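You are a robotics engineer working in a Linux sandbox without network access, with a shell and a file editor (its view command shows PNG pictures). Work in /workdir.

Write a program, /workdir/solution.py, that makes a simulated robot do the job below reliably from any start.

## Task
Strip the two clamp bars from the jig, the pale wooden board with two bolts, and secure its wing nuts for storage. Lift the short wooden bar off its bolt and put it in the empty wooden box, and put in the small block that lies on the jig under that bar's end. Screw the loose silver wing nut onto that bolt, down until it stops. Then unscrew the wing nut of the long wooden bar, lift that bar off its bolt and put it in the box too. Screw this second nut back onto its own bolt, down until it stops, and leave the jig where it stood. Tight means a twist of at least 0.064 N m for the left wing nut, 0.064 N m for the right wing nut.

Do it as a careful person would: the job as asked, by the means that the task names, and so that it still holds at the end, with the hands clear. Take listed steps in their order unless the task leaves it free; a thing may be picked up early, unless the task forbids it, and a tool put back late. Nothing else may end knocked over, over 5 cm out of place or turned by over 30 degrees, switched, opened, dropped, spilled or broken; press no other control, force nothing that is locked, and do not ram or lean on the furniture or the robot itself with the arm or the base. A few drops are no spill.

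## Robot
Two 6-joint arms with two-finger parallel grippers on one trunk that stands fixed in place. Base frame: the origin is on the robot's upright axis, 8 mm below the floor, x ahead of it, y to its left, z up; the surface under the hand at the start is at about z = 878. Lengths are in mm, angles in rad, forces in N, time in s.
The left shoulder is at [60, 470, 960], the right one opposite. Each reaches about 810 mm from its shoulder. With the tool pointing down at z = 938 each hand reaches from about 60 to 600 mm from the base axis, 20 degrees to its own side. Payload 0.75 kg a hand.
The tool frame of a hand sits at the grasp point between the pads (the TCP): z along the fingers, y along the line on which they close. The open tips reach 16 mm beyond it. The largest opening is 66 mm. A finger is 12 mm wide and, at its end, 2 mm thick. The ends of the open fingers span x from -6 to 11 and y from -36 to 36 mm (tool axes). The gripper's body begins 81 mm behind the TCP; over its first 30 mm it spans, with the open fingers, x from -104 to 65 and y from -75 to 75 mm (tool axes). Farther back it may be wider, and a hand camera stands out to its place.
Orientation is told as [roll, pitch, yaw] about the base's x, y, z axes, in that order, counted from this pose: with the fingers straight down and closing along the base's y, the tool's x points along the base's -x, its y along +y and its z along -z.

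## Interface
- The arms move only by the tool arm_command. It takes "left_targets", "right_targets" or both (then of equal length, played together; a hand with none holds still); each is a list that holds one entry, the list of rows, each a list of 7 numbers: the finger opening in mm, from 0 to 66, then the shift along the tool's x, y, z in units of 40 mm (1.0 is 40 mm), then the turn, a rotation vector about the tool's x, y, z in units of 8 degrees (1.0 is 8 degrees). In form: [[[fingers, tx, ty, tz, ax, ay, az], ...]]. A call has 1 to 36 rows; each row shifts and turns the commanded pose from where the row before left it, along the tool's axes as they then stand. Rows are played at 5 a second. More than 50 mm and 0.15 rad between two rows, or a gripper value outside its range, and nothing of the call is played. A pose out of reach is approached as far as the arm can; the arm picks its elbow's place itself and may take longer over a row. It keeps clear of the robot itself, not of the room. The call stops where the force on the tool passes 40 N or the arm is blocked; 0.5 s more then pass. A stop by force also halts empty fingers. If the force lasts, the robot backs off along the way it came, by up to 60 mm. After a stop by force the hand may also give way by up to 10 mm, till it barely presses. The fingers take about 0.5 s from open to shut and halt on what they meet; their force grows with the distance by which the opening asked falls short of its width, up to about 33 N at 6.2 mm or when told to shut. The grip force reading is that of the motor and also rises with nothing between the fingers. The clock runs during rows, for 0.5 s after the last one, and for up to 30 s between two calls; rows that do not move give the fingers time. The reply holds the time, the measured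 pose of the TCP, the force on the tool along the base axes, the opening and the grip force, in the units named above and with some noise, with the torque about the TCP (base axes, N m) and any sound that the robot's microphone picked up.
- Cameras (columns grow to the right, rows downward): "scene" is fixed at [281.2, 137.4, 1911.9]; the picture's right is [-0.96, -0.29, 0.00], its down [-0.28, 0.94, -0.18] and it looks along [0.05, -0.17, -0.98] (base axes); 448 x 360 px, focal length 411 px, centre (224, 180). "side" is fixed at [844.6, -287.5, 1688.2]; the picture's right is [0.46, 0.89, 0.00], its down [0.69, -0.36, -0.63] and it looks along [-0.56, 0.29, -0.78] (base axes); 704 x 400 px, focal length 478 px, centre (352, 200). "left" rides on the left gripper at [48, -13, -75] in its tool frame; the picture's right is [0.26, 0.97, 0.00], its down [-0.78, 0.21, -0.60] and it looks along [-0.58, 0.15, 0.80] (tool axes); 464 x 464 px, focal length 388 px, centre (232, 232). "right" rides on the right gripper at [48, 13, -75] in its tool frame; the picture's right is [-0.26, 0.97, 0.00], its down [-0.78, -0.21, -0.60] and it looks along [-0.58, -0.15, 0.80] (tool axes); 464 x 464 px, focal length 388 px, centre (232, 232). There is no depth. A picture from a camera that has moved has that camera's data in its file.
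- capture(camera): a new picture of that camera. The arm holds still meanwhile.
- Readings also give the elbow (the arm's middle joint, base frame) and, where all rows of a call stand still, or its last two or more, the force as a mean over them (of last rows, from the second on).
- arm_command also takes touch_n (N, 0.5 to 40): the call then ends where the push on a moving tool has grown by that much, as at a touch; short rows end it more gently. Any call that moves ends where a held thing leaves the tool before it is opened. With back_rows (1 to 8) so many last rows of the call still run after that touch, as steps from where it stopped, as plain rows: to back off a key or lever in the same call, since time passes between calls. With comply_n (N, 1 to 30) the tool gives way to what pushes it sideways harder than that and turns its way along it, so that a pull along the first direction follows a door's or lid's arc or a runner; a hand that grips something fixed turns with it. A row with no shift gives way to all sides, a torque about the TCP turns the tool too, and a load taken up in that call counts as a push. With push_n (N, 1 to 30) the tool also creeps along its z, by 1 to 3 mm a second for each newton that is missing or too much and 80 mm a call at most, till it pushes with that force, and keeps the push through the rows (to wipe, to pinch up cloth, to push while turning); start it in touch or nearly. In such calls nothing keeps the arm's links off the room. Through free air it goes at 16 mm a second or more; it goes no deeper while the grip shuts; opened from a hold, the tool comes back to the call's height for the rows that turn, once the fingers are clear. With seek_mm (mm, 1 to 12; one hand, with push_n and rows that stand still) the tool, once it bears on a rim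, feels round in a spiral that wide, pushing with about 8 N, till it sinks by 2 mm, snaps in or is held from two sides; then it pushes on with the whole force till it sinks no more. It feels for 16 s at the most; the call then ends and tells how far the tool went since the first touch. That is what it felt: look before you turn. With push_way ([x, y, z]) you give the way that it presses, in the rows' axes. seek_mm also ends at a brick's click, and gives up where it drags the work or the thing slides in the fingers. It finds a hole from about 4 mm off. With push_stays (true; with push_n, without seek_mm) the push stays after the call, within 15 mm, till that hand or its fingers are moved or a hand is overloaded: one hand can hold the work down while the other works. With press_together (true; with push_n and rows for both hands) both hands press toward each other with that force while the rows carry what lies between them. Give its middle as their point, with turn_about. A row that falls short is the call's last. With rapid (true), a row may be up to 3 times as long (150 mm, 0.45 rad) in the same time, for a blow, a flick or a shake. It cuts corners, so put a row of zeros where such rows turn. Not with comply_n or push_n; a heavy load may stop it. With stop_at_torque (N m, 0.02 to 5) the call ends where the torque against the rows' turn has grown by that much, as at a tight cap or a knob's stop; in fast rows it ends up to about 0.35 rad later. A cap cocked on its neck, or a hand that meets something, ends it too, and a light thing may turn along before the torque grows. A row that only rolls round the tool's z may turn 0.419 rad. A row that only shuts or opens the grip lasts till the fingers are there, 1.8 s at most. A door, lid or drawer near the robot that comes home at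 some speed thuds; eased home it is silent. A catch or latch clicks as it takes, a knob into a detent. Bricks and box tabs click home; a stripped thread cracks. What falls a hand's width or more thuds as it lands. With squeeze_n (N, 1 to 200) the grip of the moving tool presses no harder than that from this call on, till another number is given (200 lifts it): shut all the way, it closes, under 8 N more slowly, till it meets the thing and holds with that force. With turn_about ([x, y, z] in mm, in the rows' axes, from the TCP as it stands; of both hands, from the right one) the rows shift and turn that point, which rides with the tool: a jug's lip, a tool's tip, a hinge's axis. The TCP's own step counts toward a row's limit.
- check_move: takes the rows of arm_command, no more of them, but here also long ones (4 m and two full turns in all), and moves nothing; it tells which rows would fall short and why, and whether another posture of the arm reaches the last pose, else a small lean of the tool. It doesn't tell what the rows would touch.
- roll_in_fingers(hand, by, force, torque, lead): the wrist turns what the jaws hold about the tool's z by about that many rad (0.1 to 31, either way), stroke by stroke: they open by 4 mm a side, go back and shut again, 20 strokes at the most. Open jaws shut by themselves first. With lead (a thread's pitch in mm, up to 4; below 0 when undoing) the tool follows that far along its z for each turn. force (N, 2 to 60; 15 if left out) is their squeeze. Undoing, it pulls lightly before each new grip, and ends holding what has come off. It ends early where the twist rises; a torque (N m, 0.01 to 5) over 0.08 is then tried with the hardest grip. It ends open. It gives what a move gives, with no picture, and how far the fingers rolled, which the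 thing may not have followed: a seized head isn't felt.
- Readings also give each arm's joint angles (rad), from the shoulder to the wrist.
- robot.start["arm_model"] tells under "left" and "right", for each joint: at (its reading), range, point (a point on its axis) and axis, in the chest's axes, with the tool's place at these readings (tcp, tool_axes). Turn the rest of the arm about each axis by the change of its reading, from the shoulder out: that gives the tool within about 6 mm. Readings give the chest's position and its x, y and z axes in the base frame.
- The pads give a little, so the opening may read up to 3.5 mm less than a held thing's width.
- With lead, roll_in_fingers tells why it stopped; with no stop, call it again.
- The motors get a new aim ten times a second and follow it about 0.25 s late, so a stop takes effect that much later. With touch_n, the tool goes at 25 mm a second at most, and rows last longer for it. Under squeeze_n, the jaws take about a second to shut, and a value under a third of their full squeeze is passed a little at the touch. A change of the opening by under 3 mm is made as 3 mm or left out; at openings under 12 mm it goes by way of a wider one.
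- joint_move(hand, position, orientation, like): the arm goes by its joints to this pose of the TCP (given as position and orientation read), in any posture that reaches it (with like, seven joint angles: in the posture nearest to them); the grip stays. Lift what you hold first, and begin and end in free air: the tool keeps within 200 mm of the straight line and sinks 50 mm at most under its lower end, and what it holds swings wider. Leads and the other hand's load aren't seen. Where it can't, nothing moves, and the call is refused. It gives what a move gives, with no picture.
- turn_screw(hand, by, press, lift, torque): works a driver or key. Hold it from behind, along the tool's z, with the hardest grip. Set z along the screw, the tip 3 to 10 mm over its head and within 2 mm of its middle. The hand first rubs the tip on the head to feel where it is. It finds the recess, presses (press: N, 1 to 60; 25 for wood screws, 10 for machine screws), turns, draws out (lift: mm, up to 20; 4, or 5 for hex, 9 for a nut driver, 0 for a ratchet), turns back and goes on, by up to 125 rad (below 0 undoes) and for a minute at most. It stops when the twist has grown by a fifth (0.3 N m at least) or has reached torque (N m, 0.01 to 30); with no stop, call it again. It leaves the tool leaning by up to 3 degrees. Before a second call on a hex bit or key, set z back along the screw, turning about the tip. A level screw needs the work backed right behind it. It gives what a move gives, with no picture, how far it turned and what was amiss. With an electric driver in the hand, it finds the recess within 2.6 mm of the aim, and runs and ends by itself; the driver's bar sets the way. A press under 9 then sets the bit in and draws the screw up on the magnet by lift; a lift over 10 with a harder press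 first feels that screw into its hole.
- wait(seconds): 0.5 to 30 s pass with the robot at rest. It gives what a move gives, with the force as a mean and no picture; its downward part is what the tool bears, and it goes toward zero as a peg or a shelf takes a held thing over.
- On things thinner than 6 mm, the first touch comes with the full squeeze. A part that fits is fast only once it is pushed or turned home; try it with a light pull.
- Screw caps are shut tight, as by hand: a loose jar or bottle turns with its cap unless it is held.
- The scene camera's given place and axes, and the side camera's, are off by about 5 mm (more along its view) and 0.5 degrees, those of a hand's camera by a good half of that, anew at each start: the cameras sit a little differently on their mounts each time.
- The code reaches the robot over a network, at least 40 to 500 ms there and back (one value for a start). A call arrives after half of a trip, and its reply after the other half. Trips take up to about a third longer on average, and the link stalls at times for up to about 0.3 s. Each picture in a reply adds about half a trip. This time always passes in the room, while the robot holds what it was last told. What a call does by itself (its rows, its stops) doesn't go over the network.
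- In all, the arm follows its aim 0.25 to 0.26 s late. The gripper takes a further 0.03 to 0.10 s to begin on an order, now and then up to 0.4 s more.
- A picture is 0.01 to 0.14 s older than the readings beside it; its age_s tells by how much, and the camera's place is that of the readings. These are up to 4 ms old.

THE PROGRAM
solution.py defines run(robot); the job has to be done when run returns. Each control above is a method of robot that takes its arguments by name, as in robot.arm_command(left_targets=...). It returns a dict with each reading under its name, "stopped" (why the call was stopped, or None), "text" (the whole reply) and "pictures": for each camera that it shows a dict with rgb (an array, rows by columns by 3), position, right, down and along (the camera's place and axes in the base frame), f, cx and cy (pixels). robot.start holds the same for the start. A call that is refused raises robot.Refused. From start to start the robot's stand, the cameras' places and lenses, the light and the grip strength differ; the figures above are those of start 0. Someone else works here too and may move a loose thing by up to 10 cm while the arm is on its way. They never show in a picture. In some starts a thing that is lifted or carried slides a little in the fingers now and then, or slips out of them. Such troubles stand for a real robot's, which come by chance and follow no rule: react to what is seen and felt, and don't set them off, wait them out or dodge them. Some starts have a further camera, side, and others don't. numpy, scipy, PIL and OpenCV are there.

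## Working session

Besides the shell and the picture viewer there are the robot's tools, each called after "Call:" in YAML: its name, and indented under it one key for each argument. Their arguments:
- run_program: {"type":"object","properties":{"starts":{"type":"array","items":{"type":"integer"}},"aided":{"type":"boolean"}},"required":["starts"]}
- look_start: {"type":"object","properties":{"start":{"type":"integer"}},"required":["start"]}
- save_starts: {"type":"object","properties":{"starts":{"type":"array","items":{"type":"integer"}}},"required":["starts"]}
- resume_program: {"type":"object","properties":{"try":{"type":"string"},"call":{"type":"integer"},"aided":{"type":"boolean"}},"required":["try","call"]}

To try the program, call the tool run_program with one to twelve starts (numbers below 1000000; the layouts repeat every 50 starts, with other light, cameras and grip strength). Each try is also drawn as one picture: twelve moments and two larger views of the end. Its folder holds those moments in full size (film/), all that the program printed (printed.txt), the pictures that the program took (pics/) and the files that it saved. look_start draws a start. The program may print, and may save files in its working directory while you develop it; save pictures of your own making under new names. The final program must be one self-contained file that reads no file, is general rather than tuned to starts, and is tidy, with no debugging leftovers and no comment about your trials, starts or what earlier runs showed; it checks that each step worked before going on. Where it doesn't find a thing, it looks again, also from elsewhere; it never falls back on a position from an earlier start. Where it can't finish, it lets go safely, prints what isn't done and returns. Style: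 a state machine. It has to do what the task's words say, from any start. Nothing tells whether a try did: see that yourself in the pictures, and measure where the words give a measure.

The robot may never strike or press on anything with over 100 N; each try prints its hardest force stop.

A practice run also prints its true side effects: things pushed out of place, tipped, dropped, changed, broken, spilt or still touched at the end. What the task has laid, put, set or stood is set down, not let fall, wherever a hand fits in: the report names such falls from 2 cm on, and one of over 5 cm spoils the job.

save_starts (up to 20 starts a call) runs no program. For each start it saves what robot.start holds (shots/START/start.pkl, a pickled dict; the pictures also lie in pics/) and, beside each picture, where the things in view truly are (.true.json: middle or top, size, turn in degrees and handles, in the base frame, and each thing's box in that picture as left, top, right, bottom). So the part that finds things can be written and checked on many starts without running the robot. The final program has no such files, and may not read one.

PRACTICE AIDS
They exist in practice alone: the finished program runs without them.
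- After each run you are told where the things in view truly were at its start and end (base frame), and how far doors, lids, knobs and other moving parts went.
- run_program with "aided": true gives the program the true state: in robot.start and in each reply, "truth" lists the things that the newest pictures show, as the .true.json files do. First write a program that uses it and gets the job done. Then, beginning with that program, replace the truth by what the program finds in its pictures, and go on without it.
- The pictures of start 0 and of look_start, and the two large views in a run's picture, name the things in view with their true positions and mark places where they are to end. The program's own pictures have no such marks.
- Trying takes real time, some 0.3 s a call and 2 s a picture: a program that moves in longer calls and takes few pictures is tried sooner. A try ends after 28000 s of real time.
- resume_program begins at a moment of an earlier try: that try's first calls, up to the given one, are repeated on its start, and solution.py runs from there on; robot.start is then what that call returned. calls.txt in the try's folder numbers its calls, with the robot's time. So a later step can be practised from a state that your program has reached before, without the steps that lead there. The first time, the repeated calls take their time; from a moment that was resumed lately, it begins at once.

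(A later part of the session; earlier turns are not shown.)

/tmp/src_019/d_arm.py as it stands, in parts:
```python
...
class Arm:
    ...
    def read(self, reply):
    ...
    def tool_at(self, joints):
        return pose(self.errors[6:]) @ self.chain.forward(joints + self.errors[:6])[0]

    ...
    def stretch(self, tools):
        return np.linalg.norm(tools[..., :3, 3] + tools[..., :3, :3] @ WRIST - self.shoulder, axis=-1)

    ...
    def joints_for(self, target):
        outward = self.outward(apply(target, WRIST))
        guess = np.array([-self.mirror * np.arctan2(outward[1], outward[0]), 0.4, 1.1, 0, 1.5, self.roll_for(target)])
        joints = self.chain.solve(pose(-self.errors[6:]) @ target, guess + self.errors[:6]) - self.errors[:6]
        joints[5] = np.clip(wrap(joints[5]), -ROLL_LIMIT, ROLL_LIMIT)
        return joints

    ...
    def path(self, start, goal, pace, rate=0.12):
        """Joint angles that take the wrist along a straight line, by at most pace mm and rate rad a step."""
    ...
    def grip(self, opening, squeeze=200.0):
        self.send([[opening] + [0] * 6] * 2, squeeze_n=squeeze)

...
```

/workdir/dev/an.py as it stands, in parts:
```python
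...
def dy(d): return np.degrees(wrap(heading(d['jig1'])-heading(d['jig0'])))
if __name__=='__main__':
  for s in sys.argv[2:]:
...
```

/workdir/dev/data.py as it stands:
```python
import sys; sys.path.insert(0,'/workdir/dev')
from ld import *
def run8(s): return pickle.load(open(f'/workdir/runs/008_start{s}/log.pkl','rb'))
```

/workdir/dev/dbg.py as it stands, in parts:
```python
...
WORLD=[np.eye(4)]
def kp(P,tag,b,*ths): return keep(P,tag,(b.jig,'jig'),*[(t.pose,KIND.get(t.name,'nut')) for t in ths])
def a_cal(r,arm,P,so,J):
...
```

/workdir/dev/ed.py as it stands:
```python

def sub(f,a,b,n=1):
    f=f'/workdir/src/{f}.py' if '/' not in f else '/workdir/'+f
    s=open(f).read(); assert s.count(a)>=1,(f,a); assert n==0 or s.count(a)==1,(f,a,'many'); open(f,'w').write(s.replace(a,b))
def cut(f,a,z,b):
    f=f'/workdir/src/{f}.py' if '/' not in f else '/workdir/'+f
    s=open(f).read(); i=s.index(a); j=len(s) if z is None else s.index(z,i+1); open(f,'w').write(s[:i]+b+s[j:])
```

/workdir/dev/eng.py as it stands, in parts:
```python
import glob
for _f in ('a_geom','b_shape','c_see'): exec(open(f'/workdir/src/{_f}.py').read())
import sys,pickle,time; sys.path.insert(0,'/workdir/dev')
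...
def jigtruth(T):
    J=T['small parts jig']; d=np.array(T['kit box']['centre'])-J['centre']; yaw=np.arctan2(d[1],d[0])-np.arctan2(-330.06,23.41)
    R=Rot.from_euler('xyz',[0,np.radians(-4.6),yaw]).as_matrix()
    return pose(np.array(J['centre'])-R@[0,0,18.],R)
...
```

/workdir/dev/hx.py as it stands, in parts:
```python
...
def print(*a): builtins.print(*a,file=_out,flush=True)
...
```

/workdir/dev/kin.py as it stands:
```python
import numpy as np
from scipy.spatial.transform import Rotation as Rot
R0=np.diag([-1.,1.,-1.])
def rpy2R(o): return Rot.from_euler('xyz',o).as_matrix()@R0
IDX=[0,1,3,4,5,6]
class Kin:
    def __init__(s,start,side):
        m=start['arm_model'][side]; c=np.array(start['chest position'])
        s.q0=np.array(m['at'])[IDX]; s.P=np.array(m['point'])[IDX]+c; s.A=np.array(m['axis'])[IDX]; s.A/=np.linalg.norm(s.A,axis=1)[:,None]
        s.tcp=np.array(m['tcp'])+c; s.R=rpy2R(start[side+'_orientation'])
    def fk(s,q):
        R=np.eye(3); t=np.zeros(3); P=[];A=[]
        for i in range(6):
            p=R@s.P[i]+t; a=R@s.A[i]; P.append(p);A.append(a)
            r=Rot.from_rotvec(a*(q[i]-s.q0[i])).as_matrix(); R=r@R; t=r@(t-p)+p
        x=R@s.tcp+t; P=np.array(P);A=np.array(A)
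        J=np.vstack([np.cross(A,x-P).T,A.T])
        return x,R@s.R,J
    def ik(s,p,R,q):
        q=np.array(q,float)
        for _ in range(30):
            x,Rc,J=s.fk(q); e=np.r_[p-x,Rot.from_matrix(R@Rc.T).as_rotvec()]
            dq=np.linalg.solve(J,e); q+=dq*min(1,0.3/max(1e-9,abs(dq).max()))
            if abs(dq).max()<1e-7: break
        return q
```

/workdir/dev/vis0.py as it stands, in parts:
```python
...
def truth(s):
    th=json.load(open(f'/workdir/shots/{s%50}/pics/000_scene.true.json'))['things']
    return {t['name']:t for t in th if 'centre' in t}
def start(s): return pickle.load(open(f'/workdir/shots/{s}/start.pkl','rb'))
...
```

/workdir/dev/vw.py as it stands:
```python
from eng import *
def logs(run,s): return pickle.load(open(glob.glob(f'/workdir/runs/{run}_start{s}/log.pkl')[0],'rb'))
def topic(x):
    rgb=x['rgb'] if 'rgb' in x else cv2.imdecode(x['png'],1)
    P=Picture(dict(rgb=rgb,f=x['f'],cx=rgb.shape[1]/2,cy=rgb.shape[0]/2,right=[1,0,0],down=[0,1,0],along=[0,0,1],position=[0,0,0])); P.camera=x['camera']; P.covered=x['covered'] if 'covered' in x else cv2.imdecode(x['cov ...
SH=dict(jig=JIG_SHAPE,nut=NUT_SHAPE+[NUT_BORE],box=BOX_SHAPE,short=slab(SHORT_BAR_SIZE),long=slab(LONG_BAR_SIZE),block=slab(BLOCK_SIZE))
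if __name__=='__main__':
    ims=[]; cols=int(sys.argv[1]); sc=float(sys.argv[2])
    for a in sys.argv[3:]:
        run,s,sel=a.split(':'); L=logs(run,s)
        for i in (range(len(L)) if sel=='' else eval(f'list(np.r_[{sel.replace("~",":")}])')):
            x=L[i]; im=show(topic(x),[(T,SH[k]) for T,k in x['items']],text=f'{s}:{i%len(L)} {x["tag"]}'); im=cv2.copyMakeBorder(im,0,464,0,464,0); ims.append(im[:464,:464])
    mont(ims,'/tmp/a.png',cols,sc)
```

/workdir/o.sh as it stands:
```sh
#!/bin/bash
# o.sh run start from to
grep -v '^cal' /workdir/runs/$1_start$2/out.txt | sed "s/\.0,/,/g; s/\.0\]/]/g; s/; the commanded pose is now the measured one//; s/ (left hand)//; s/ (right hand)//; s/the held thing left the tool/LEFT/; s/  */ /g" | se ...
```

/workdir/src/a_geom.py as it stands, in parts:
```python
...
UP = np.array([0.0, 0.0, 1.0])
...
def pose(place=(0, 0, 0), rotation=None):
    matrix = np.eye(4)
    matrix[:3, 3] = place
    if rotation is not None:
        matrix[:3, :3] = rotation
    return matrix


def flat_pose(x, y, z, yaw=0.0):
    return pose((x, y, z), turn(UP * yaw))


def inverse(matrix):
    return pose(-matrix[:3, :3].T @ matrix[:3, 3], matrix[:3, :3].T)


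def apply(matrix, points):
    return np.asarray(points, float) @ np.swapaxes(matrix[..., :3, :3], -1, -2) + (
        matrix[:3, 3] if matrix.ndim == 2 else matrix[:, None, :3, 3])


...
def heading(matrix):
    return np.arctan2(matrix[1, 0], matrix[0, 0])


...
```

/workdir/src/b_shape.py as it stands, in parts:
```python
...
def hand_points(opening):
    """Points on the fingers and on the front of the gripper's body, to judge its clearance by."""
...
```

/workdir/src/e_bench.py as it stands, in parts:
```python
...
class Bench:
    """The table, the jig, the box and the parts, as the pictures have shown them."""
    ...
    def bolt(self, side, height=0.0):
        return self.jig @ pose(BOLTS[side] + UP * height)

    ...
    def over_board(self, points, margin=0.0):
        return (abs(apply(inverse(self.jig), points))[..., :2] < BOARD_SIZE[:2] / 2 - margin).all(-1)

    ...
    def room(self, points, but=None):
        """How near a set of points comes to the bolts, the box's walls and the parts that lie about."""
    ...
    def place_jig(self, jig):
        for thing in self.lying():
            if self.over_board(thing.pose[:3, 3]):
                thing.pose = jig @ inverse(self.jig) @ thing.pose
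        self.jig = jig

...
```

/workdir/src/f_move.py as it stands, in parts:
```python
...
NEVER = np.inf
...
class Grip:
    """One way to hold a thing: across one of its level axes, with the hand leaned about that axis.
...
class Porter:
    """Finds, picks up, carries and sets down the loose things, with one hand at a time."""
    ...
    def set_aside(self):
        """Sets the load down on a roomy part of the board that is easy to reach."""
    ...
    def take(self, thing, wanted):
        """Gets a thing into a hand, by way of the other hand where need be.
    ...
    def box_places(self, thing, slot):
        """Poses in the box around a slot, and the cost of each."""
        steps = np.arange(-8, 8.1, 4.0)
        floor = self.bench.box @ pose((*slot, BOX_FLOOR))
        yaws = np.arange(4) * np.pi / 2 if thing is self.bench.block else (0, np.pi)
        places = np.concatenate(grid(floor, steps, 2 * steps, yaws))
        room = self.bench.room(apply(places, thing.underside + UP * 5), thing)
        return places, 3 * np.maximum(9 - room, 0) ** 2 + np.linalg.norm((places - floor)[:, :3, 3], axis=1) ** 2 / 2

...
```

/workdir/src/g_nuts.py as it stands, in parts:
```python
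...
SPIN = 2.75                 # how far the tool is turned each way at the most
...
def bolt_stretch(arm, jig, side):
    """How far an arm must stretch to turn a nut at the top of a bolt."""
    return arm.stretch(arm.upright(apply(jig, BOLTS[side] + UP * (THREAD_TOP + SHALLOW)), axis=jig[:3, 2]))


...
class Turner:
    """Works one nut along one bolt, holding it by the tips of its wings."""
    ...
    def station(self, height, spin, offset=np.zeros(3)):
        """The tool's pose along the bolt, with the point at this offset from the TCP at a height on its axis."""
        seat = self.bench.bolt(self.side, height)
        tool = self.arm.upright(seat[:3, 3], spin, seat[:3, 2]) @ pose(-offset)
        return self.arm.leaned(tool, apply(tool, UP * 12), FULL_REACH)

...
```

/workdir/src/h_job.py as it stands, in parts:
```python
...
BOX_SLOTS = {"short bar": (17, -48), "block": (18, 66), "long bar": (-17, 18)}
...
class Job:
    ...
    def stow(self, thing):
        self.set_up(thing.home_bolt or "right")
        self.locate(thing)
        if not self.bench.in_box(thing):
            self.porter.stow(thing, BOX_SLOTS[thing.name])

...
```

Call:
run_program:
  starts: [0,1,7,15,23,30]
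  aided: true

```text
start 0: the program ran to its end; ended at 1405 s after 832 calls; force stops 1, the hardest at 40 N; side effects: none; picture: runs/027_start0/film.png
truly, at the start (base frame, mm): short hold-down bar middle [405.0, 2.0, 912.0], turned -34.0 degrees; kit box top [435.0, -195.0, 883.0], turned -93.0 degrees; heel block middle [418.0, -24.0, 901.0], turned -62.0 degrees; small parts jig middle [427.0, 135.0, 912.0], turned -93.0 degrees; long hold-down bar middle [418.0, 104.0, 900.0], turned -39.0 degrees; right wing nut middle [310.0, -90.0, 886.0], turned -93.0 degrees; left wing nut middle [420.0, 101.0, 928.0], turned -93.0 degrees; kit box middle [435.0, -195.0, 908.0], turned -93.0 degrees; pine offcut middle [574.0, -270.0, 888.0], turned -128.0 degrees; pine offcut middle [580.0, -317.0, 885.0], turned -11.0 degrees
truly, at the end (base frame, mm): short hold-down bar middle [439.0, -241.0, 889.0], turned 177.0 degrees; kit box top [433.0, -193.0, 883.0], turned -92.0 degrees; heel block middle [444.0, -126.0, 890.0], turned 76.0 degrees; small parts jig middle [419.0, 141.0, 912.0], turned -92.0 degrees; long hold-down bar middle [424.0, -207.0, 917.0], turned 53.0 degrees; kit box middle [433.0, -193.0, 908.0], turned -92.0 degrees; left wing nut middle [447.0, 205.0, 904.0], turned -68.0 degrees; pine offcut middle [569.0, -362.0, 885.0], turned -136.0 degrees; pine offcut middle [580.0, -317.0, 885.0], turned -11.0 degrees; pine offcut middle [574.0, -270.0, 888.0], turned -128.0 degrees; right wing nut middle [394.0, 10.0, 927.0], turned 114.0 degrees

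start 1: the program ran to its end; ended at 1375 s after 705 calls; force stops 1, the hardest at 40 N; side effects: none; picture: runs/027_start1/film.png
truly, at the start (base frame, mm): short hold-down bar middle [410.0, 109.0, 895.0], turned -25.0 degrees; kit box top [468.0, -83.0, 866.0], turned -84.0 degrees; heel block middle [427.0, 85.0, 884.0], turned -54.0 degrees; small parts jig middle [412.0, 243.0, 895.0], turned -84.0 degrees; long hold-down bar middle [408.0, 211.0, 883.0], turned -30.0 degrees; left wing nut middle [410.0, 208.0, 911.0], turned -84.0 degrees; right wing nut middle [329.0, 4.0, 869.0], turned -84.0 degrees; kit box middle [468.0, -83.0, 891.0], turned -84.0 degrees; pine offcut middle [619.0, -138.0, 868.0], turned -119.0 degrees; pine offcut middle [630.0, -182.0, 868.0], turned -3.0 degrees; pine offcut middle [625.0, -227.0, 868.0], turned -128.0 degrees
truly, at the end (base frame, mm): short hold-down bar middle [466.0, -128.0, 872.0], turned -172.0 degrees; kit box top [454.0, -87.0, 866.0], turned -83.0 degrees; heel block middle [452.0, -27.0, 873.0], turned -82.0 degrees; small parts jig middle [404.0, 242.0, 895.0], turned -78.0 degrees; long hold-down bar middle [435.0, -77.0, 907.0], turned -179.0 degrees; left wing nut middle [413.0, 313.0, 887.0], turned 112.0 degrees; right wing nut middle [413.0, 108.0, 912.0], turned -160.0 degrees; kit box middle [454.0, -87.0, 891.0], turned -83.0 degrees; sanding block middle [652.0, -406.0, 876.0], turned -76.0 degrees; pine offcut middle [625.0, -227.0, 868.0], turned -128.0 degrees

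start 7: the program ran to its end; ended at 1357 s after 863 calls; force stops 0; side effects: none; picture: runs/027_start7/film.png
truly, at the start (base frame, mm): short hold-down bar middle [439.0, 65.0, 900.0], turned -34.0 degrees; kit box top [468.0, -133.0, 870.0], turned -93.0 degrees; heel block middle [452.0, 39.0, 889.0], turned -63.0 degrees; small parts jig middle [462.0, 198.0, 900.0], turned -93.0 degrees; long hold-down bar middle [453.0, 166.0, 887.0], turned -39.0 degrees; left wing nut middle [454.0, 164.0, 916.0], turned -93.0 degrees; right wing nut middle [343.0, -26.0, 874.0], turned -93.0 degrees; kit box middle [468.0, -133.0, 895.0], turned -93.0 degrees; pine offcut middle [609.0, -210.0, 873.0], turned -128.0 degrees; pine offcut middle [608.0, -254.0, 878.0], turned -102.0 degrees
truly, at the end (base frame, mm): short hold-down bar middle [462.0, -183.0, 877.0], turned 178.0 degrees; kit box top [460.0, -138.0, 870.0], turned -93.0 degrees; heel block middle [470.0, -79.0, 878.0], turned 177.0 degrees; small parts jig middle [457.0, 191.0, 900.0], turned -84.0 degrees; long hold-down bar middle [441.0, -128.0, 912.0], turned -10.0 degrees; left wing nut middle [471.0, 255.0, 891.0], turned 134.0 degrees; kit box middle [460.0, -138.0, 895.0], turned -93.0 degrees; right wing nut middle [452.0, 57.0, 915.0], turned 175.0 degrees; pine offcut middle [605.0, -296.0, 880.0], turned 134.0 degrees; sanding block middle [601.0, -480.0, 880.0], turned -85.0 degrees; pine offcut middle [608.0, -254.0, 878.0], turned -102.0 degrees; pine offcut middle [609.0, -210.0, 873.0], turned -128.0 degrees

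start 15: the program ran to its end; ended at 1766 s after 1031 calls; force stops 2, the hardest at 40 N; side effects: jig was pushed out of place; picture: runs/027_start15/film.png
truly, at the start (base frame, mm): short hold-down bar middle [532.0, -61.0, 910.0], turned -32.0 degrees; kit box top [570.0, -258.0, 880.0], turned -90.0 degrees; heel block middle [546.0, -87.0, 899.0], turned -60.0 degrees; small parts jig middle [549.0, 72.0, 910.0], turned -90.0 degrees; long hold-down bar middle [541.0, 40.0, 897.0], turned -37.0 degrees; right wing nut middle [440.0, -157.0, 884.0], turned -90.0 degrees; left wing nut middle [543.0, 38.0, 926.0], turned -90.0 degrees; kit box middle [570.0, -258.0, 905.0], turned -90.0 degrees
truly, at the end (base frame, mm): short hold-down bar middle [586.0, -309.0, 887.0], turned 1.0 degrees; kit box top [582.0, -264.0, 880.0], turned -89.0 degrees; heel block middle [599.0, -199.0, 888.0], turned -178.0 degrees; small parts jig middle [503.0, 144.0, 910.0], turned -92.0 degrees; long hold-down bar middle [566.0, -272.0, 942.0], turned 29.0 degrees; left wing nut middle [528.0, 209.0, 902.0], turned 88.0 degrees; kit box middle [582.0, -264.0, 905.0], turned -89.0 degrees
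truly, parts that move: mitre gauge head turns from 0 (shut) to 60 (open) degrees: -0 at the start, -0 to -0 on the way, -0 at the end; mitre lock knob turns from 0 (shut) to 120 (open) degrees: -0 at the start, -0 to -0 on the way, -0 at the end

start 23: the program ran to its end; ended at 551 s after 272 calls; force stops 0; side effects: jig was pushed out of place; picture: runs/027_start23/film.png
truly, at the start (base frame, mm): short hold-down bar middle [479.0, -36.0, 913.0], turned -37.0 degrees; kit box top [498.0, -235.0, 884.0], turned -96.0 degrees; heel block middle [491.0, -63.0, 903.0], turned -65.0 degrees; small parts jig middle [508.0, 95.0, 914.0], turned -96.0 degrees; long hold-down bar middle [497.0, 64.0, 901.0], turned -42.0 degrees; right wing nut middle [379.0, -123.0, 887.0], turned -96.0 degrees; left wing nut middle [499.0, 61.0, 930.0], turned -96.0 degrees; kit box middle [498.0, -235.0, 909.0], turned -96.0 degrees
truly, at the end (base frame, mm): short hold-down bar middle [499.0, -284.0, 890.0], turned 175.0 degrees; kit box top [498.0, -238.0, 884.0], turned -96.0 degrees; heel block middle [517.0, -178.0, 891.0], turned -7.0 degrees; small parts jig middle [468.0, 52.0, 944.0], turned -103.0 degrees; long hold-down bar middle [453.0, 21.0, 938.0], turned -50.0 degrees; kit box middle [498.0, -238.0, 909.0], turned -96.0 degrees; right wing nut middle [419.0, -64.0, 1003.0], turned 151.0 degrees; pine offcut middle [623.0, -409.0, 886.0], turned -139.0 degrees; pine offcut middle [637.0, -365.0, 886.0], turned -15.0 degrees; left wing nut middle [455.0, 23.0, 966.0], turned -104.0 degrees; pine offcut middle [632.0, -317.0, 889.0], turned -131.0 degrees

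start 30: the program ran to its end; ended at 1671 s after 1075 calls; force stops 0; side effects: none; picture: runs/027_start30/film.png
truly, at the start (base frame, mm): short hold-down bar middle [387.0, 101.0, 904.0], turned -25.0 degrees; kit box top [448.0, -90.0, 875.0], turned -84.0 degrees; heel block middle [404.0, 77.0, 894.0], turned -53.0 degrees; small parts jig middle [388.0, 236.0, 905.0], turned -84.0 degrees; long hold-down bar middle [384.0, 203.0, 892.0], turned -30.0 degrees; left wing nut middle [386.0, 201.0, 921.0], turned -84.0 degrees; right wing nut middle [307.0, -5.0, 878.0], turned -84.0 degrees; kit box middle [448.0, -90.0, 900.0], turned -84.0 degrees; pine offcut middle [599.0, -143.0, 878.0], turned -119.0 degrees; pine offcut middle [610.0, -187.0, 878.0], turned -2.0 degrees; pine offcut middle [606.0, -233.0, 878.0], turned -127.0 degrees
truly, at the end (base frame, mm): short hold-down bar middle [460.0, -133.0, 881.0], turned -173.0 degrees; kit box top [446.0, -88.0, 875.0], turned -83.0 degrees; heel block middle [427.0, -20.0, 883.0], turned -123.0 degrees; small parts jig middle [383.0, 234.0, 905.0], turned -85.0 degrees; long hold-down bar middle [447.0, -115.0, 893.0], turned -101.0 degrees; left wing nut middle [380.0, 199.0, 921.0], turned 29.0 degrees; right wing nut middle [376.0, 100.0, 920.0], turned -6.0 degrees; kit box middle [446.0, -88.0, 900.0], turned -83.0 degrees; pine offcut middle [606.0, -233.0, 878.0], turned -127.0 degrees; sanding block middle [635.0, -411.0, 885.0], turned -76.0 degrees; pine offcut middle [610.0, -187.0, 878.0], turned -2.0 degrees; pine offcut middle [599.0, -143.0, 878.0], turned -119.0 degrees
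```

```bash
cd /workdir; cat > o2.sh <<'EOF'
#!/bin/bash
# o2.sh run start pattern lines width : log from the first line that matches
/workdir/o.sh $1 $2 1 2000 ${5:-150} | sed -n "/$3/,\$p" | head -${4:-30}
EOF
chmod +x o2.sh; for s in 0 1 7 15 23 30; do echo "--- $s"; grep -E 'setback|TIGHT|!|MOVED|swung|dragged|Error|stand up' runs/027_start$s/out.txt | sed "s/setback while trying to//; s/'//g; s/, \././g" | cut -c1-170 | uniq -c | head -12| cut -c6-; done
```

```text
--- 0
 1 34/67 dragged right right [-7.4 -9.5  0.6] [66:0,0,0 y0 t5..........., 6:1,0,1 y1 t4, 5:-6,-9,1 y0 t2, 44:-8,-9,0 y0 t5]
 1    TIGHT 463/733 T26 r206 t5 h27.0 3 -0 1 1 2 -1 3 -1 3 4 | 48 1 -0 3 1 2 5 5 4 6 12 17 15
 1  put the long bar in the box: no hand can get hold of the long bar
 1   ! 770 1252.3 [stopped in row 3 (right hand): the force on the tool passed its limit at 40 N (the readings are from after the stop); the commanded pose is now the measur
 1  put the long bar in the box: the long bar is not where it was put
 3  put the long bar in the box: no hand can get hold of the long bar
--- 1
 1    TIGHT 360/670 T29 r278 t5 h27.9 3 -4 -3 0 -3 -4 2 -1 1 5 | 23 4 1 5 2 1 -1 4 9 2 8 11 13
 1  put the long bar in the box: no hand can get hold of the long bar
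 1   ! 655 1236.1 [stopped in row 4 (right hand): the force on the tool passed its limit at 40 N (the readings are from after the stop); the commanded pose is now the measur
 1  put the long bar in the box: the long bar is not where it was put
 1   54 BOX MOVED False m0.41 s0.48 v1.00 ; m0.43 s0.59 v1.00 [9.8 6.6 2.8]
 1  put the long bar in the box: no hand can get hold of the long bar
 1   60 BOX MOVED False m0.34 s0.54 v1.00 ; m0.37 s0.45 v1.00 [9.8 6.6 2.8]
 1  put the long bar in the box: no hand can get hold of the long bar
 1   69 BOX MOVED False m0.30 s0.37 v1.00 ; m0.31 s0.50 v1.00 [9.8 6.6 2.8]
 1  put the long bar in the box: no hand can get hold of the long bar
--- 7
 1   7 BOX MOVED False m0.60 s0.80 v1.00 ; m0.60 s0.80 v1.00 [-9.8  1.3  0.5]
 1   ! 50 87.6 [stopped in row 6 (right hand): the held thing left the tool; the commanded pose is now the measured one]
 1  put the short bar in the box: the short bar slipped out of the hand
 1   14 BOX MOVED False m0.61 s0.80 v1.00 ; m0.61 s0.80 v1.00 [-9.8  1.3  0.5]
 1   ! 74 121.3 [stopped in row 6 (right hand): the held thing left the tool; the commanded pose is now the measured one]
 1  put the short bar in the box: the short bar slipped out of the hand
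 1   22 BOX MOVED False m0.61 s0.80 v1.00 ; m0.61 s0.80 v1.00 [-9.8  1.3  0.5]
 1   30 BOX MOVED False m0.44 s0.67 v1.00 ; m0.44 s0.67 v1.00 [-9.8  1.3  0.5]
 1   33 BOX MOVED False m0.46 s0.67 v1.00 ; m0.46 s0.67 v1.00 [-9.8  1.3  0.5]
 1   42 BOX MOVED False m0.44 s0.66 v1.00 ; m0.44 s0.66 v1.00 [-9.8  1.3  0.5]
 1   45 BOX MOVED False m0.51 s0.72 v1.00 ; m0.51 s0.72 v1.00 [-9.8  1.3  0.5]
 1    TIGHT 505/756 T27 r258 t5 h26.9 3 0 4 -1 5 3 2 6 -0 0 | 50 5 4 2 6 2 2 4 4 7 15 15 14
--- 15
 1 30/66 dragged right right [-42.1 -20.4   0.4] [66:0,0,0 y0 t5......, 6:0,0,0 y0 t3, 5:-25,-23,1 y-7 t1, 5:-27,-24,1 y-7 t1, 44:-29,-24,0 y-7 t5]
 1    TIGHT 454/749 T26 r336 t5 h26.8 6 4 2 7 3 5 5 5 2 3 | 53 5 0 5 1 5 2 1 13 18 12 14 14
 1 470/784 dragged left left [ 6.9 90.9  0.2] [66:-44,-21,0 y-9 t5....., 6:-43,-20,0 y-9 t4, 5:-36,65,1 y-16 t0, 5:-34,68,1 y-17 t0, 44:-37,69,0 y-17 t5]
 1 481/804 swung 14 [....., 0:-82,72,0 y-3 t5, 0:-83,72,0 y-3 t5]
 1 496/827 dragged left left [40.6 -0.8 -0.2] [......, 5:-53,67,1 y5 t0., 5:-48,75,1 y5 t1, 44:-50,75,0 y5 t5]
 1 833/1381 swung -14 [66:-56,61,0 y26 t5...., 0:-24,73,0 y15 t5.]
 1 844/1402 swung -14 [....., 0:15,79,0 y2 t5, 0:16,79,0 y2 t5]
 1 860/1426 dragged left left [-59.3  -8.2  -0.6] [........, 6:16,80,0 y2 t4, 5:-39,69,2 y-13 t1, 44:-43,70,0 y-13 t5]
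 1 876/1448 dragged left left [ 7.4 -0.2 -0.1] [......, 6:-43,69,0 y-13 t4, 5:-40,68,1 y-13 t0.., 44:-43,69,0 y-13 t5]
 1   ! 930 1535.0 ["right hand out of reach, approached as far as the arm can: row 1 (row 1: the arm cant take that pose from this posture; short by 0.0 mm and 0.07 rad)"]
 1  put the long bar in the box: the long bar is not where it was put
 1   69 BOX MOVED False m0.43 s0.71 v1.00 ; m0.43 s0.71 v1.00 [ 2.6  9.5 -0.9]
--- 23
 1   7 BOX MOVED False m0.52 s0.79 v1.00 ; m0.52 s0.79 v1.00 [-10.6  -0.6  -0.7]
 1 32/64 dragged right right [-21.5 -18.5   0.8] [66:0,0,0 y0 t5........., 6:1,0,0 y0 t3, 6:-17,-19,1 y-2 t0, 44:-20,-19,0 y-2 t5]
 1   16 BOX MOVED False m0.24 s0.44 v1.00 ; m0.24 s0.44 v1.00 [-10.6  -0.6  -0.7]
 1   19 BOX MOVED False m0.36 s0.55 v1.00 ; m0.36 s0.55 v1.00 [-10.6  -0.6  -0.7]
 1   25 BOX MOVED False m0.40 s0.59 v1.00 ; m0.41 s0.58 v1.00 [-10.6  -0.6  -0.7]
 1   28 BOX MOVED False m0.45 s0.66 v1.00 ; m0.45 s0.66 v1.00 [-10.6   2.4  -0.7]
 1  screw the loose nut down: the right wing nut is not where it should be on its bolt
 1   41 BOX MOVED False m0.60 s0.87 v1.00 ; m0.61 s0.87 v1.00 [-10.6   2.4  -0.7]
 1  screw the loose nut down: the jig is not where it was
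 1   45 BOX MOVED False m0.53 s0.80 v1.00 ; m0.53 s0.80 v1.00 [-10.6   2.4  -0.7]
 1  screw the loose nut down: the jig is not where it was
 1   49 BOX MOVED False m0.54 s0.80 v1.00 ; m0.54 s0.80 v1.00 [-10.6   2.4  -0.7]
--- 30
 1   ! 30 56.7 [stopped in row 11 (left hand): the held thing left the tool; the commanded pose is now the measured one]
 1  put the short bar in the box: the short bar slipped out of the hand
 1    TIGHT 414/635 T27 r78 t5 h26.6 3 1 6 4 -4 8 3 9 3 0 | 43 2 1 -5 -0 1 5 9 7 6 17 16 15
 1  put the long bar in the box: the long bar is not where it was put
 2  put the long bar in the box: no hand can get hold of the long bar
 1    TIGHT 1056/1643 T26 r114 t5 h26.4 3 8 2 6 2 7 5 0 8 0 | 52 -5 -1 -5 11 1 4 16 12 8 13 10 23
 1 1070/1664 dragged left left [ 9.3  5.4 -0.1] [66:-8,-5,0 y-1 t5...., 6:-8,-6,0 y-1 t4, 6:-3,-3,1 y-1 t1, 6:-3,-2,1 y-1 t1, 44:-5,-2,0 y-1 t5]
```

```bash
cd /workdir; ./o2.sh 027 0 'unscrew left' 48 130
```

```text
== 463/733 real 842 cpu 66 unscrew left
 39 jig m0.21 s0.92 v0.30 (-7,7,-0.1 y-4) jig -8,7,0 y-3 t5
 40 473/752 h27.5>27.9 T26 r0 t5 [-0.5 -0.2 44.1] jig -8,7,0 y-3 t5
 41 484/767 h28.0>26.7 T27 r39 t5 [ 1. -0.6 17.9] Ltt jig -8,7,0 y-3 t5
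 42 489/774 h26.8>27.0 T27 r78 t5 [ 2.2 2. 15.6] jig -8,5,0 y-3 t5
 43 527/841 h32.5>31.9 T32 r71 t5 [-0.2 -1.3 17.9] t jig -7,6,0 y-2 t5
 44 690/1121 h51.7>51.3 T52 r43 t5 [ 0.5 1.8 17.6] LtLttL jig -5,6,0 y1 t5
 45 699/1137 h52.6>52.7 T54 r42 t5 [-1.1 0.2 18.6] jig -6,7,0 y0 t5
 46 704/1146 h53.3>53.1 T54 r221 t5 [ 0.6 1.1 17.9] jig -6,5,0 y1 t5
 47 stays True m0.11 s0.78 v0.18 -0.5 nut 69.8 jig -8,5,0 y1 t5
 48 held m0.38 s0.58 v0.87 [ 0.7 -0. 19. ] 2 e1,-1,0 t5
720/1174 released; fell 0.0 believed 0.8 e1,-2,0 t5 jig -8,5,0 y1 t5
== 720/1174 real 1355 cpu 99 stow long bar
 49 jig m0.22 s0.89 v0.32 (-8,4,0.1 y0) jig -8,5,0 y1 t5
setback while trying to put the long bar in the box: no hand can get hold of the long bar
== 725/1180 real 1362 cpu 102 stow long bar
 50 jig m0.23 s0.91 v0.33 (-8,4,-0.4 y0) jig -8,5,0 y1 t5
 51 jig m0.32 s0.89 v0.44 (-7,4,0.2 y0) jig -8,5,0 y1 t5
 52 on_bolt long bar m0.35 s0.67 v0.82 e1,-1,-1 t5
 53 again long bar m0.57 s0.94 v0.82 e0,-0,-2 t5
 54 again long bar m0.48 s0.91 v0.68 e1,-1,-2 t5
742/1207 picked long bar l 0.0 26.8 [-0.2 0. 17.2] jig -8,6,0 y1 t5
 55 held m0.42 s0.88 v0.60 [-1.3 -0. 17.3] -0 e1,1,-1 t5
750/1219 released; fell 0.0 believed -1.6 e1,1,-1 t5 jig -8,6,0 y1 t5
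 56 again long bar m0.50 s0.87 v0.82 e2,1,-1 t5
 57 again long bar m0.44 s0.73 v0.71 e2,1,-1 t5
762/1240 picked long bar r -5.0 26.8 [ 1. 0. 17.8] jig -8,6,0 y1 t5
 58 held m0.36 s0.90 v0.58 [ 4.6 -0.1 16.7] -3 e-4,-0,-1 t2
 ! 770 1252.3 ['stopped in row 3: the force on the tool passed its limit at 40 N (the readings are from after the stop)']
779/1264 released; fell 0.0 believed 2.1 e-1,-2,-54 t0 jig -8,6,0 y1 t5
 59 again long bar NO m0.07 s0.18 v1.00 e-7,30,-27 t27
setback while trying to put the long bar in the box: the long bar is not where it was put
== 783/1271 real 1457 cpu 110 stow long bar
 60 jig m0.23 s0.91 v0.33 (-7,6,-0.2 y0) jig -8,6,0 y1 t5
 61 jig m0.33 s0.90 v0.45 (-7,6,-0.2 y0) jig -8,6,0 y1 t5
 62 on_bolt long bar NO m0.11 s0.21 v0.99 e-7,30,-27 t27
 63 lying long bar m0.36 s0.52 v0.89 ; m0.37 s0.62 v0.85 e102,82,-35 t27
 64 again long bar NO m0.30 s0.43 v1.00 e102,82,-35 t27
 65 lying long bar m0.41 s0.80 v0.76 ; m0.35 s0.68 v0.85 e-5,90,-30 t27
 66 again long bar NO m0.16 s0.26 v0.94 e-5,90,-30 t27
 67 lying long bar NO m0.45 s0.44 v1.00 ; m0.38 s0.47 v1.00 e-5,90,-30 t27
 68 lying long bar m0.45 s0.47 v1.00 ; m0.48 s0.63 v1.00 e32,154,-31 t27
 69 again long bar NO m0.39 s0.43 v0.86 e32,154,-31 t27
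 70 lying long bar m0.47 s0.74 v0.95 ; m0.44 s0.70 v0.88 e-47,-19,-27 t27
 71 again long bar m0.37 s0.50 v0.87 e-56,-24,-30 t27
setback while trying to put the long bar in the box: no hand can get hold of the long bar
== 809/1350 real 1563 cpu 157 stow long bar
 72 jig m0.24 s0.92 v0.34 (-7,6,-0.2 y0) jig -8,6,0 y1 t5
```

```bash
cd /workdir; ./o2.sh 027 23 'picked right wing' 22 130 | grep -v BOX; echo; ./o2.sh 027 15 'unscrew left' 42 110 | grep -E ' h[0-9]|stays|rough'; echo; ./o2.sh 027 7 'unscrew left' 16 110| grep -E ' h[0-9]|stays|rough';  echo; ./o2.sh 027 1 'unscrew left' 14 110| grep -E ' h[0-9]|stays|rough'
```

```text
140/240 picked right wing nut r 0.0 28.1 [-1.1 0. 20.1] jig -20,-18,0 y-2 t5
 35 held m0.42 s0.64 v0.87 [-0.9 0.2 21.1] 0 e-2,0,1 t6
 36 jig m0.11 s0.80 v0.16 (-22,-19,-0.1 y-2) jig -20,-18,0 y-2 t5
 37 155/267 h53.0>52.9 T53 r245 t5 [-1.4 -2.2 9.4] LLttLttL jig -20,-16,0 y-2 t5
 rough stroke 204/344 47.2
 rough stroke 228/381 45.9
 38 229/381 NO m0.09 s0.23 v0.93 ; m0.09 s0.73 v0.16 ; m0.05 s0.20 v0.85 h45.9>45.9 T50 r316 t4 [ -3.5 -12.4 6.6] tLtLtLtt jig -17
 rough stroke 239/398 48.2
 39 240/398 NO m0.18 s0.25 v0.96 ; m0.07 s0.22 v0.20 ; m0.07 s0.22 v0.20 h48.2>48.2 T49 r316 t1 [ 1.1 -2.6 0.5] Ltt jig -11,9,3 y-
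 40 241/398 NO m0.19 s0.25 v0.96 ; m0.07 s0.22 v0.20 ; m0.07 s0.22 v0.20 h48.2>48.2 T48 r316 t1 [ 1.1 -2.6 0.5] jig -11,9,3 y-2 t1
setback while trying to screw the loose nut down: the right wing nut is not where it should be on its bolt
== 241/398 real 481 cpu 50 screw_down right
 42 jig NO m0.20 s0.46 v0.64 ; m0.20 s0.46 v0.63 (-20,-0,2.9 y-2) jig -40,-43,30 y-7 t11
 43 jig NO m0.26 s0.39 v0.75 ; m0.26 s0.39 v0.75 (-20,-0,2.9 y-2) jig -40,-43,30 y-7 t11
 44 jig NO m0.32 s0.42 v0.84 ; m0.32 s0.42 v0.84 (-20,-0,2.9 y-2) jig -40,-43,30 y-7 t11
setback while trying to screw the loose nut down: the jig is not where it was
== 250/428 real 538 cpu 83 screw_down right
 46 jig NO m0.20 s0.46 v0.64 ; m0.20 s0.45 v0.64 (-20,-0,2.9 y-2) jig -40,-43,30 y-7 t11
 47 jig NO m0.28 s0.42 v0.77 ; m0.28 s0.42 v0.77 (-20,-0,2.9 y-2) jig -40,-43,30 y-7 t11
 48 jig NO m0.32 s0.42 v0.81 ; m0.32 s0.40 v0.81 (-20,-0,2.9 y-2) jig -40,-43,30 y-7 t11

 44 515/853 h29.0>26.9 T26 r37 t5 [-0.4 0.3 15.3] LLLLtt jig -50,75,0 y5 t5
 45 520/862 h27.0>26.4 T26 r74 t5 [-0.8 1.6 14.2] jig -50,75,0 y5 t5
 46 556/922 h31.0>30.2 T30 r67 t5 [-0.3 0.7 18.1] tLtt jig -46,75,0 y6 t5
 47 580/963 h33.2>32.9 T33 r56 t5 [ 0.8 1.6 22.8] Ltt jig -52,73,0 y12 t5
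 48 658/1091 h41.0>41.5 T40 r35 t5 [ 0.2 1.4 20. ] LtLLttLt jig -50,68,0 y18 t5
 49 691/1148 h44.5>43.7 T44 r25 t5 [-0.5 -0.2 23.5] Lt jig -54,68,0 y21 t5
 50 761/1260 h50.3>50.1 T50 r261 t5 [-1.2 -1.8 21.7] ttLttLtt jig -55,60,0 y23 t5
 51 794/1311 h52.6>52.6 T53 r248 t5 [-5.2 -1.3 14. ] LttLtt jig -54,64,0 y26 t5
 52 801/1323 h53.3>53.6 T54 r65 t5 [-1.4 0.8 13.4] t jig -56,61,0 y27 t5
 53 stays True m0.07 s0.59 v0.20 0.2 nut 59.0 jig -56,61,0 y26 t5

 65 514/772 h27.5>25.6 T26 r359 t5 [-0.2 -0.9 44.1] jig -4,-7,0 y4 t5
 66 523/784 h25.8>27.1 T26 r36 t5 [ 2.4 2.2 13.6] L jig -4,-7,0 y4 t5
 67 533/796 h27.3>27.2 T26 r76 t5 [ 0.9 3. 14.5] L jig -4,-6,0 y4 t5
 68 564/844 h31.0>31.1 T30 r67 t5 [-0.8 0.3 13.9] ttt jig -2,-11,0 y5 t5
 69 723/1101 h52.2>52.3 T50 r31 t5 [ 1.8 -0.4 14.2] LtL jig -1,-9,0 y9 t5
 70 728/1110 h52.9>52.6 T51 r210 t5 [-0.2 -0.1 15.2] jig -2,-9,0 y9 t5
 71 733/1118 h53.2>53.2 T52 r28 t5 [ 2.4 1.1 14. ] jig -1,-10,0 y10 t5
 72 stays False m0.13 s0.95 v0.17 5.9 nut 62.1 jig -2,-11,6 y10 t5
 73 746/1138 h54.3>53.5 T54 r345 t5 [-0.8 -1.7 19.9] LL jig -2,-10,0 y10 t5
 74 stays False m0.13 s0.94 v0.18 6.1 nut 63.6 jig -2,-11,8 y10 t6
 75 754/1150 h54.5>53.5 T54 r166 t5 [ 1.2 -1.7 20.1] L jig -3,-8,0 y9 t5
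 76 stays True m0.14 s0.91 v0.19 -0.9 nut 74.1 jig -3,-8,0 y9 t5

 33 369/690 h27.5>27.8 T26 r359 t5 [ 0.8 0.7 43.3] jig -3,0,0 y2 t5
 34 378/705 h27.9>26.8 T27 r35 t5 [ 1.6 1.2 15. ] L jig -5,0,0 y2 t5
 35 384/715 h27.0>27.1 T27 r74 t5 [ 1.6 1.7 14.7] jig -4,1,0 y2 t5
 36 442/827 h34.9>35.1 T34 r59 t5 [ 0.5 0.1 13.2] tt jig -2,2,0 y4 t5
 37 573/1084 h52.9>52.9 T53 r31 t5 [-0.3 1.4 16.5] jig -3,1,0 y7 t5
 38 579/1095 h53.5>53.8 T54 r211 t5 [-2.8 2.4 15.3] jig -5,0,0 y6 t5
 39 stays False m0.14 s0.87 v0.19 9.5 nut 64.6 jig -7,-1,9 y6 t5
 40 593/1119 h55.3>53.9 T55 r161 t5 [-0.1 -3.1 18.7] LL jig -8,0,0 y6 t5
 41 stays True m0.15 s0.91 v0.19 -1.6 nut 69.9 jig -8,-1,0 y6 t5
```

```bash
cd /workdir/dev; python vw.py 3 0.8 027:23:37,38,39,41,42,46
```

```text
Traceback (most recent call last):
  File "/workdir/dev/vw.py", line 6, in <module>
    SH=dict(jig=JIG_SHAPE,nut=NUT_SHAPE+[NUT_BORE],box=BOX_SHAPE,short=slab(SHORT_BAR_SIZE),long=slab(LONG_BAR_SIZE),block=slab(BLOCK_SIZE))
                                                                       ^^^^
NameError: name 'slab' is not defined
```

View /tmp/a.png

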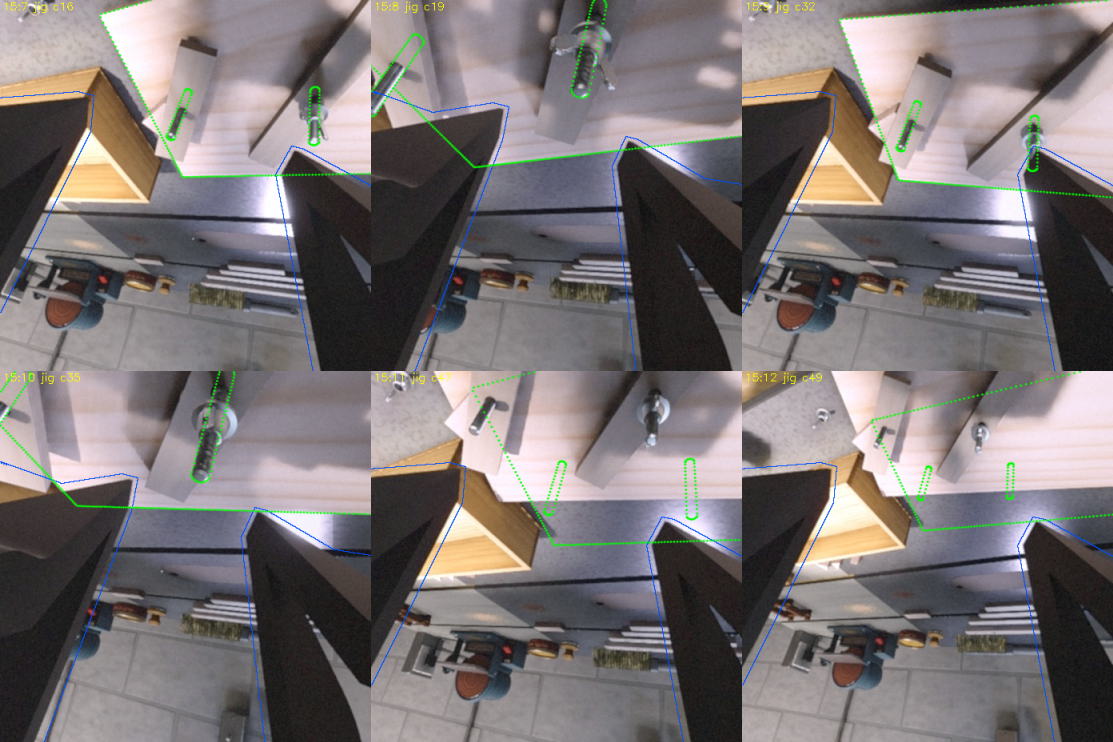

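```bash
cd /workdir/dev; sed -i 's/^SH=dict/slab=lambda s:slab_faces(s)[0][1]\nSH=dict/; s/SH=dict(jig=/SH=dict(nut1=NUT_FACES[1][1],short1=slab_faces(SHORT_BAR_SIZE)[1][1],long1=slab_faces(LONG_BAR_SIZE)[1][1],block1=slab_faces(BLOCK_SIZE)[1][1],jig=/' vw.py; sed -i "s/(t.pose,KIND.get(t.name,'nut'))/(t.pose,KIND.get(t.name,'nut')+'1'*t.face)/" dbg.py; python vw.py 3 0.8 027:23:37,38,39,41,42,46
```

```text
(no output)
```

View /tmp/a.png

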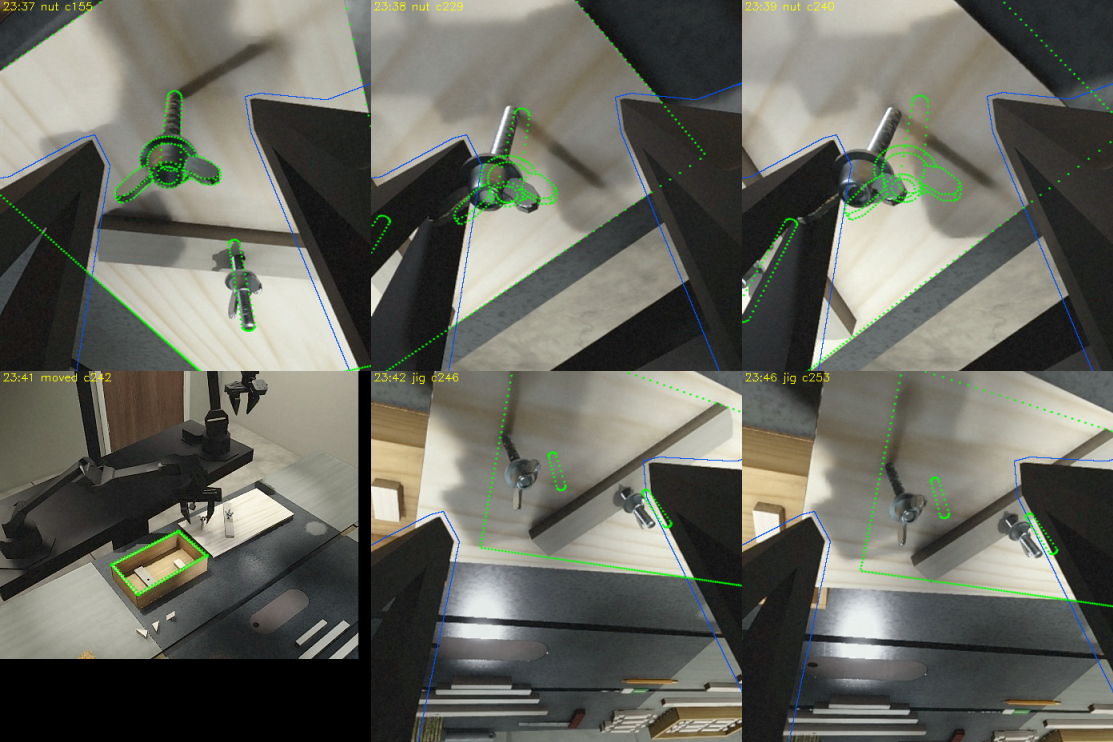

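```bash
cd /workdir/dev; python - <<'EOF'
from ed import *
sub('f_move','''        yaws = np.arange(4) * np.pi / 2 if thing is self.bench.block else (0, np.pi)
''','''        yaws = np.radians((0, 90, 180, 270) if thing is self.bench.block else (90, 270))
''')
EOF
cat > plan.py <<'EOF'
from eng import *
for _f in ('d_arm','e_bench','f_move','g_nuts','h_job'): exec(open(f'/workdir/src/{_f}.py').read())
class R: pass
def setup(s):
    r=R(); r.start=start(s); T=truth(s); b=Bench(); J=jigtruth(T)
    b.table=flat_pose(J[0,3],J[1,3],J[2,3]-16.8,heading(J)); b.jig=b.home=J; b.box=b.table@pose((23.5,-330,0))
    b.short_bar.pose=J@pose((-15.9,-133.8,19.3),Rot.from_euler('xyz',[-4.3,-7.1,-30.9],degrees=True).as_matrix())@pose((0,0,-6))
    b.long_bar.pose=J@flat_pose(-8.5,-32.3,0,np.radians(-36.2)); b.block.pose=J@flat_pose(-2.6,-159.4,0,np.radians(30))
    b.nuts['right'].pose=b.table@flat_pose(-107,-230,0,np.pi/2); b.nuts['left'].pose=b.bolt('left',27)
    for t in(b.short_bar,b.long_bar,b.nuts['left']): t.bolt=t.home_bolt
    return b,Porter(r,b)
def fake(b,P,out):
    def pick(arm,grip): P.arm=arm; P.load=grip.thing; grip.thing.held=inverse(grip.tool); grip.thing.bolt=None; out.append(f'{arm.side[0]}{grip.lean:.0f}')
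    def put(pl):
        th=P.load; th.pose=pl; l=inverse(b.jig)@pl; rm=b.room(apply(pl@inverse(th.held),hand_points(43)),th); th.held=P.load=None
        if b.over_board(pl[:3,3]): out.append(f'({l[0,3]:.0f},{l[1,3]:.0f},{np.degrees(heading(l)):.0f})')
        else: out.append(f'[{rm:.0f} {b.room(apply(pl,th.underside+UP*5),th):.0f}]')
    P.pick,P.put=pick,put; P.view=P.travel=P.overview=b.box_moved=lambda *a:None; b.see_again=lambda *a:True
if __name__=='__main__':
  for s in map(int,sys.argv[1:]):
    b,P=setup(s); out=[]; t0=time.time(); fake(b,P,out)
    try:
        for th in(b.short_bar,b.block,b.nuts['right'],b.long_bar,b.nuts['left']):
            out.append('|'); t=Turner(P,th.home_bolt or 'right'); b.place_jig(t.jig_place)
            if th is b.long_bar:
                n=P.load=t.nut; n.held=inverse(Grip(n,0,1,0).tool); n.bolt=None; P.arm=t.arm; t.arm.joints=t.arm.joints_for(t.station(90,-SPIN)); P.set_aside()
            if th.is_nut: P.take(th,lambda arm,grip:0 if arm is t.arm and grip.lean==0 else NEVER); th.pose=b.bolt(th.home_bolt,27); th.held=None
            else: P.stow(th,BOX_SLOTS[th.name])
    except Setback as e: out.append('FAIL '+str(e))
    print(s,' '.join(out))
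EOF
cat > /tmp/q.py <<'EOF'
import sys; sys.path.insert(0,'/workdir/dev')
from plan import *
o=[]
for s in range(50):
    b,P=setup(s); o.append((s,)+tuple(min((round(bolt_stretch(a,b.jig,k)),a.side[0]) for a in P.arms) for k in('right','left')))
for i in(1,2): print(' '.join(f'{x[0]}:{x[i][0]}{x[i][1]}' for x in sorted(o,key=lambda x:-x[i][0])))
a=P.arms[0]
for q in(0,.1,.2,.3,.4,.5,.6,.8,1.): print(q,a.stretch(a.tool_at(np.array([1,.4,q,0,1.5,0]))).round(),end='; ')
EOF
python /tmp/q.py; (python plan.py $(seq 0 2 48) > /tmp/p0 & python plan.py $(seq 1 2 49) > /tmp/p1; wait); cat /tmp/p0 /tmp/p1 | sort -n | grep -c FAIL; cat /tmp/p0 /tmp/p1 | sort -n | awk 'NR%4==1 || /FAIL/' | head -24
```

```text
15:641r 23:625r 14:617l 0:603l 2:602l 35:601r 20:599l 6:597l 9:595l 4:593l 36:589l 44:589l 45:587l 8:585l 24:585l 49:585r 10:584l 19:581r 32:580l 37:580r 5:577l 41:576l 33:572l 48:572r 7:571l 11:571r 12:571l 39:571r 25:570r 22:568l 27:568l 29:568l 26:567r 40:564l 38:561r 34:559l 13:555l 21:554l 28:551l 43:551l 47:551l 16:548r 18:544r 31:538l 42:538l 3:526l 17:525l 1:524l 30:519l 46:519l
15:666l 23:621l 35:616l 16:569l 14:558l 38:557l 20:556l 26:554l 18:545l 0:543l 49:539l 48:536l 2:535l 19:534l 36:533l 6:528l 9:528l 24:528l 44:528l 8:527l 4:526l 37:523l 10:522l 45:522l 7:521l 11:521l 25:518l 32:517l 5:516l 39:512l 41:511l 33:506l 12:504l 29:504l 40:502l 22:501l 27:500l 13:493l 28:493l 34:492l 21:487l 43:486l 47:486l 42:474l 31:473l 1:464l 17:461l 3:458l 30:456l 46:456l
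0 603.0; 0.1 605.0; 0.2 606.0; 0.3 605.0; 0.4 603.0; 0.5 599.0; 0.6 594.0; 0.8 578.0; 1.0 558.0; 0
0 | l-5 (-67,-140,60) r-5 [9 13] | r-10 [7 34] | r0 (-71,-143,105) l0 | (36,65,60) l0 (-64,-87,-90) r-10 [7 -5] | l0
4 | l-5 (-67,-102,-75) r-5 [9 13] | r-5 [12 28] | r0 (-71,-117,-105) l0 | (36,65,45) l0 (-64,-100,-0) r10 [5 -5] | l0
8 | l-5 (-67,-140,60) r-5 [9 13] | r-10 [7 34] | r0 (-71,-143,90) l0 | (36,65,60) l-10 (-64,-112,15) r-10 [7 -5] | l0
12 | l-5 (-67,-102,-75) r-5 [9 13] | r0 [12 28] | r0 (-71,-117,-120) l0 | (36,65,60) l0 (-64,-100,0) r10 [5 -5] | l0
16 | r5 [8 13] | r0 [12 28] | r0 | (36,65,45) l0 (-64,-75,-105) r0 [4 -5] | l0
20 | l-5 (-67,-153,75) r-25 [3 13] | l-15 (-71,-143,75) r-25 [4 35] | l10 (24,78,-105) l0 | (24,65,75) l5 (-64,-149,-120) r-25 [3 -5] | l0
24 | l-5 (-67,-140,60) r-5 [9 13] | r5 [12 28] | r0 (-71,-143,90) l0 | (36,65,60) l-10 (-64,-112,15) r10 [5 -5] | l0
28 | l-5 (-67,-140,60) r-15 [5 13] | l-5 (-71,-156,75) r-15 [5 35] | l0 | (36,65,60) l5 (-64,-149,-120) r-15 [5 -5] | l0
32 | l-5 (-67,-102,-75) r0 [9 13] | r0 [12 28] | r0 (-71,-117,-120) l0 | (36,65,60) l0 (-64,-87,-90) r-5 [4 -5] | l0
36 | l-5 (-67,-140,60) r-5 [9 13] | l-10 (-71,-156,60) r0 [8 29] | r0 (-71,-143,90) l0 | (36,65,60) l5 (-64,-149,-120) r-5 [8 -5] | l0
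40 | l-5 (-67,-140,60) r-5 [9 13] | l-5 (-71,-156,75) r-5 [9 27] | r-5 (-71,-157,75) l0 | (36,65,60) l5 (-64,-149,-120) r-5 [8 -5] | l0
44 | l-5 (-67,-102,-75) r-5 [9 13] | r0 [12 28] | r0 (-71,-117,75) l0 | (36,65,60) l0 (-64,-87,-90) r-10 [4 -5] | l0
48 | l-5 (-67,-89,-90) r0 [9 13] | r0 [12 28] | r0 | (36,65,60) l0 (-64,-87,-90) r0 [4 -5] | l0
```

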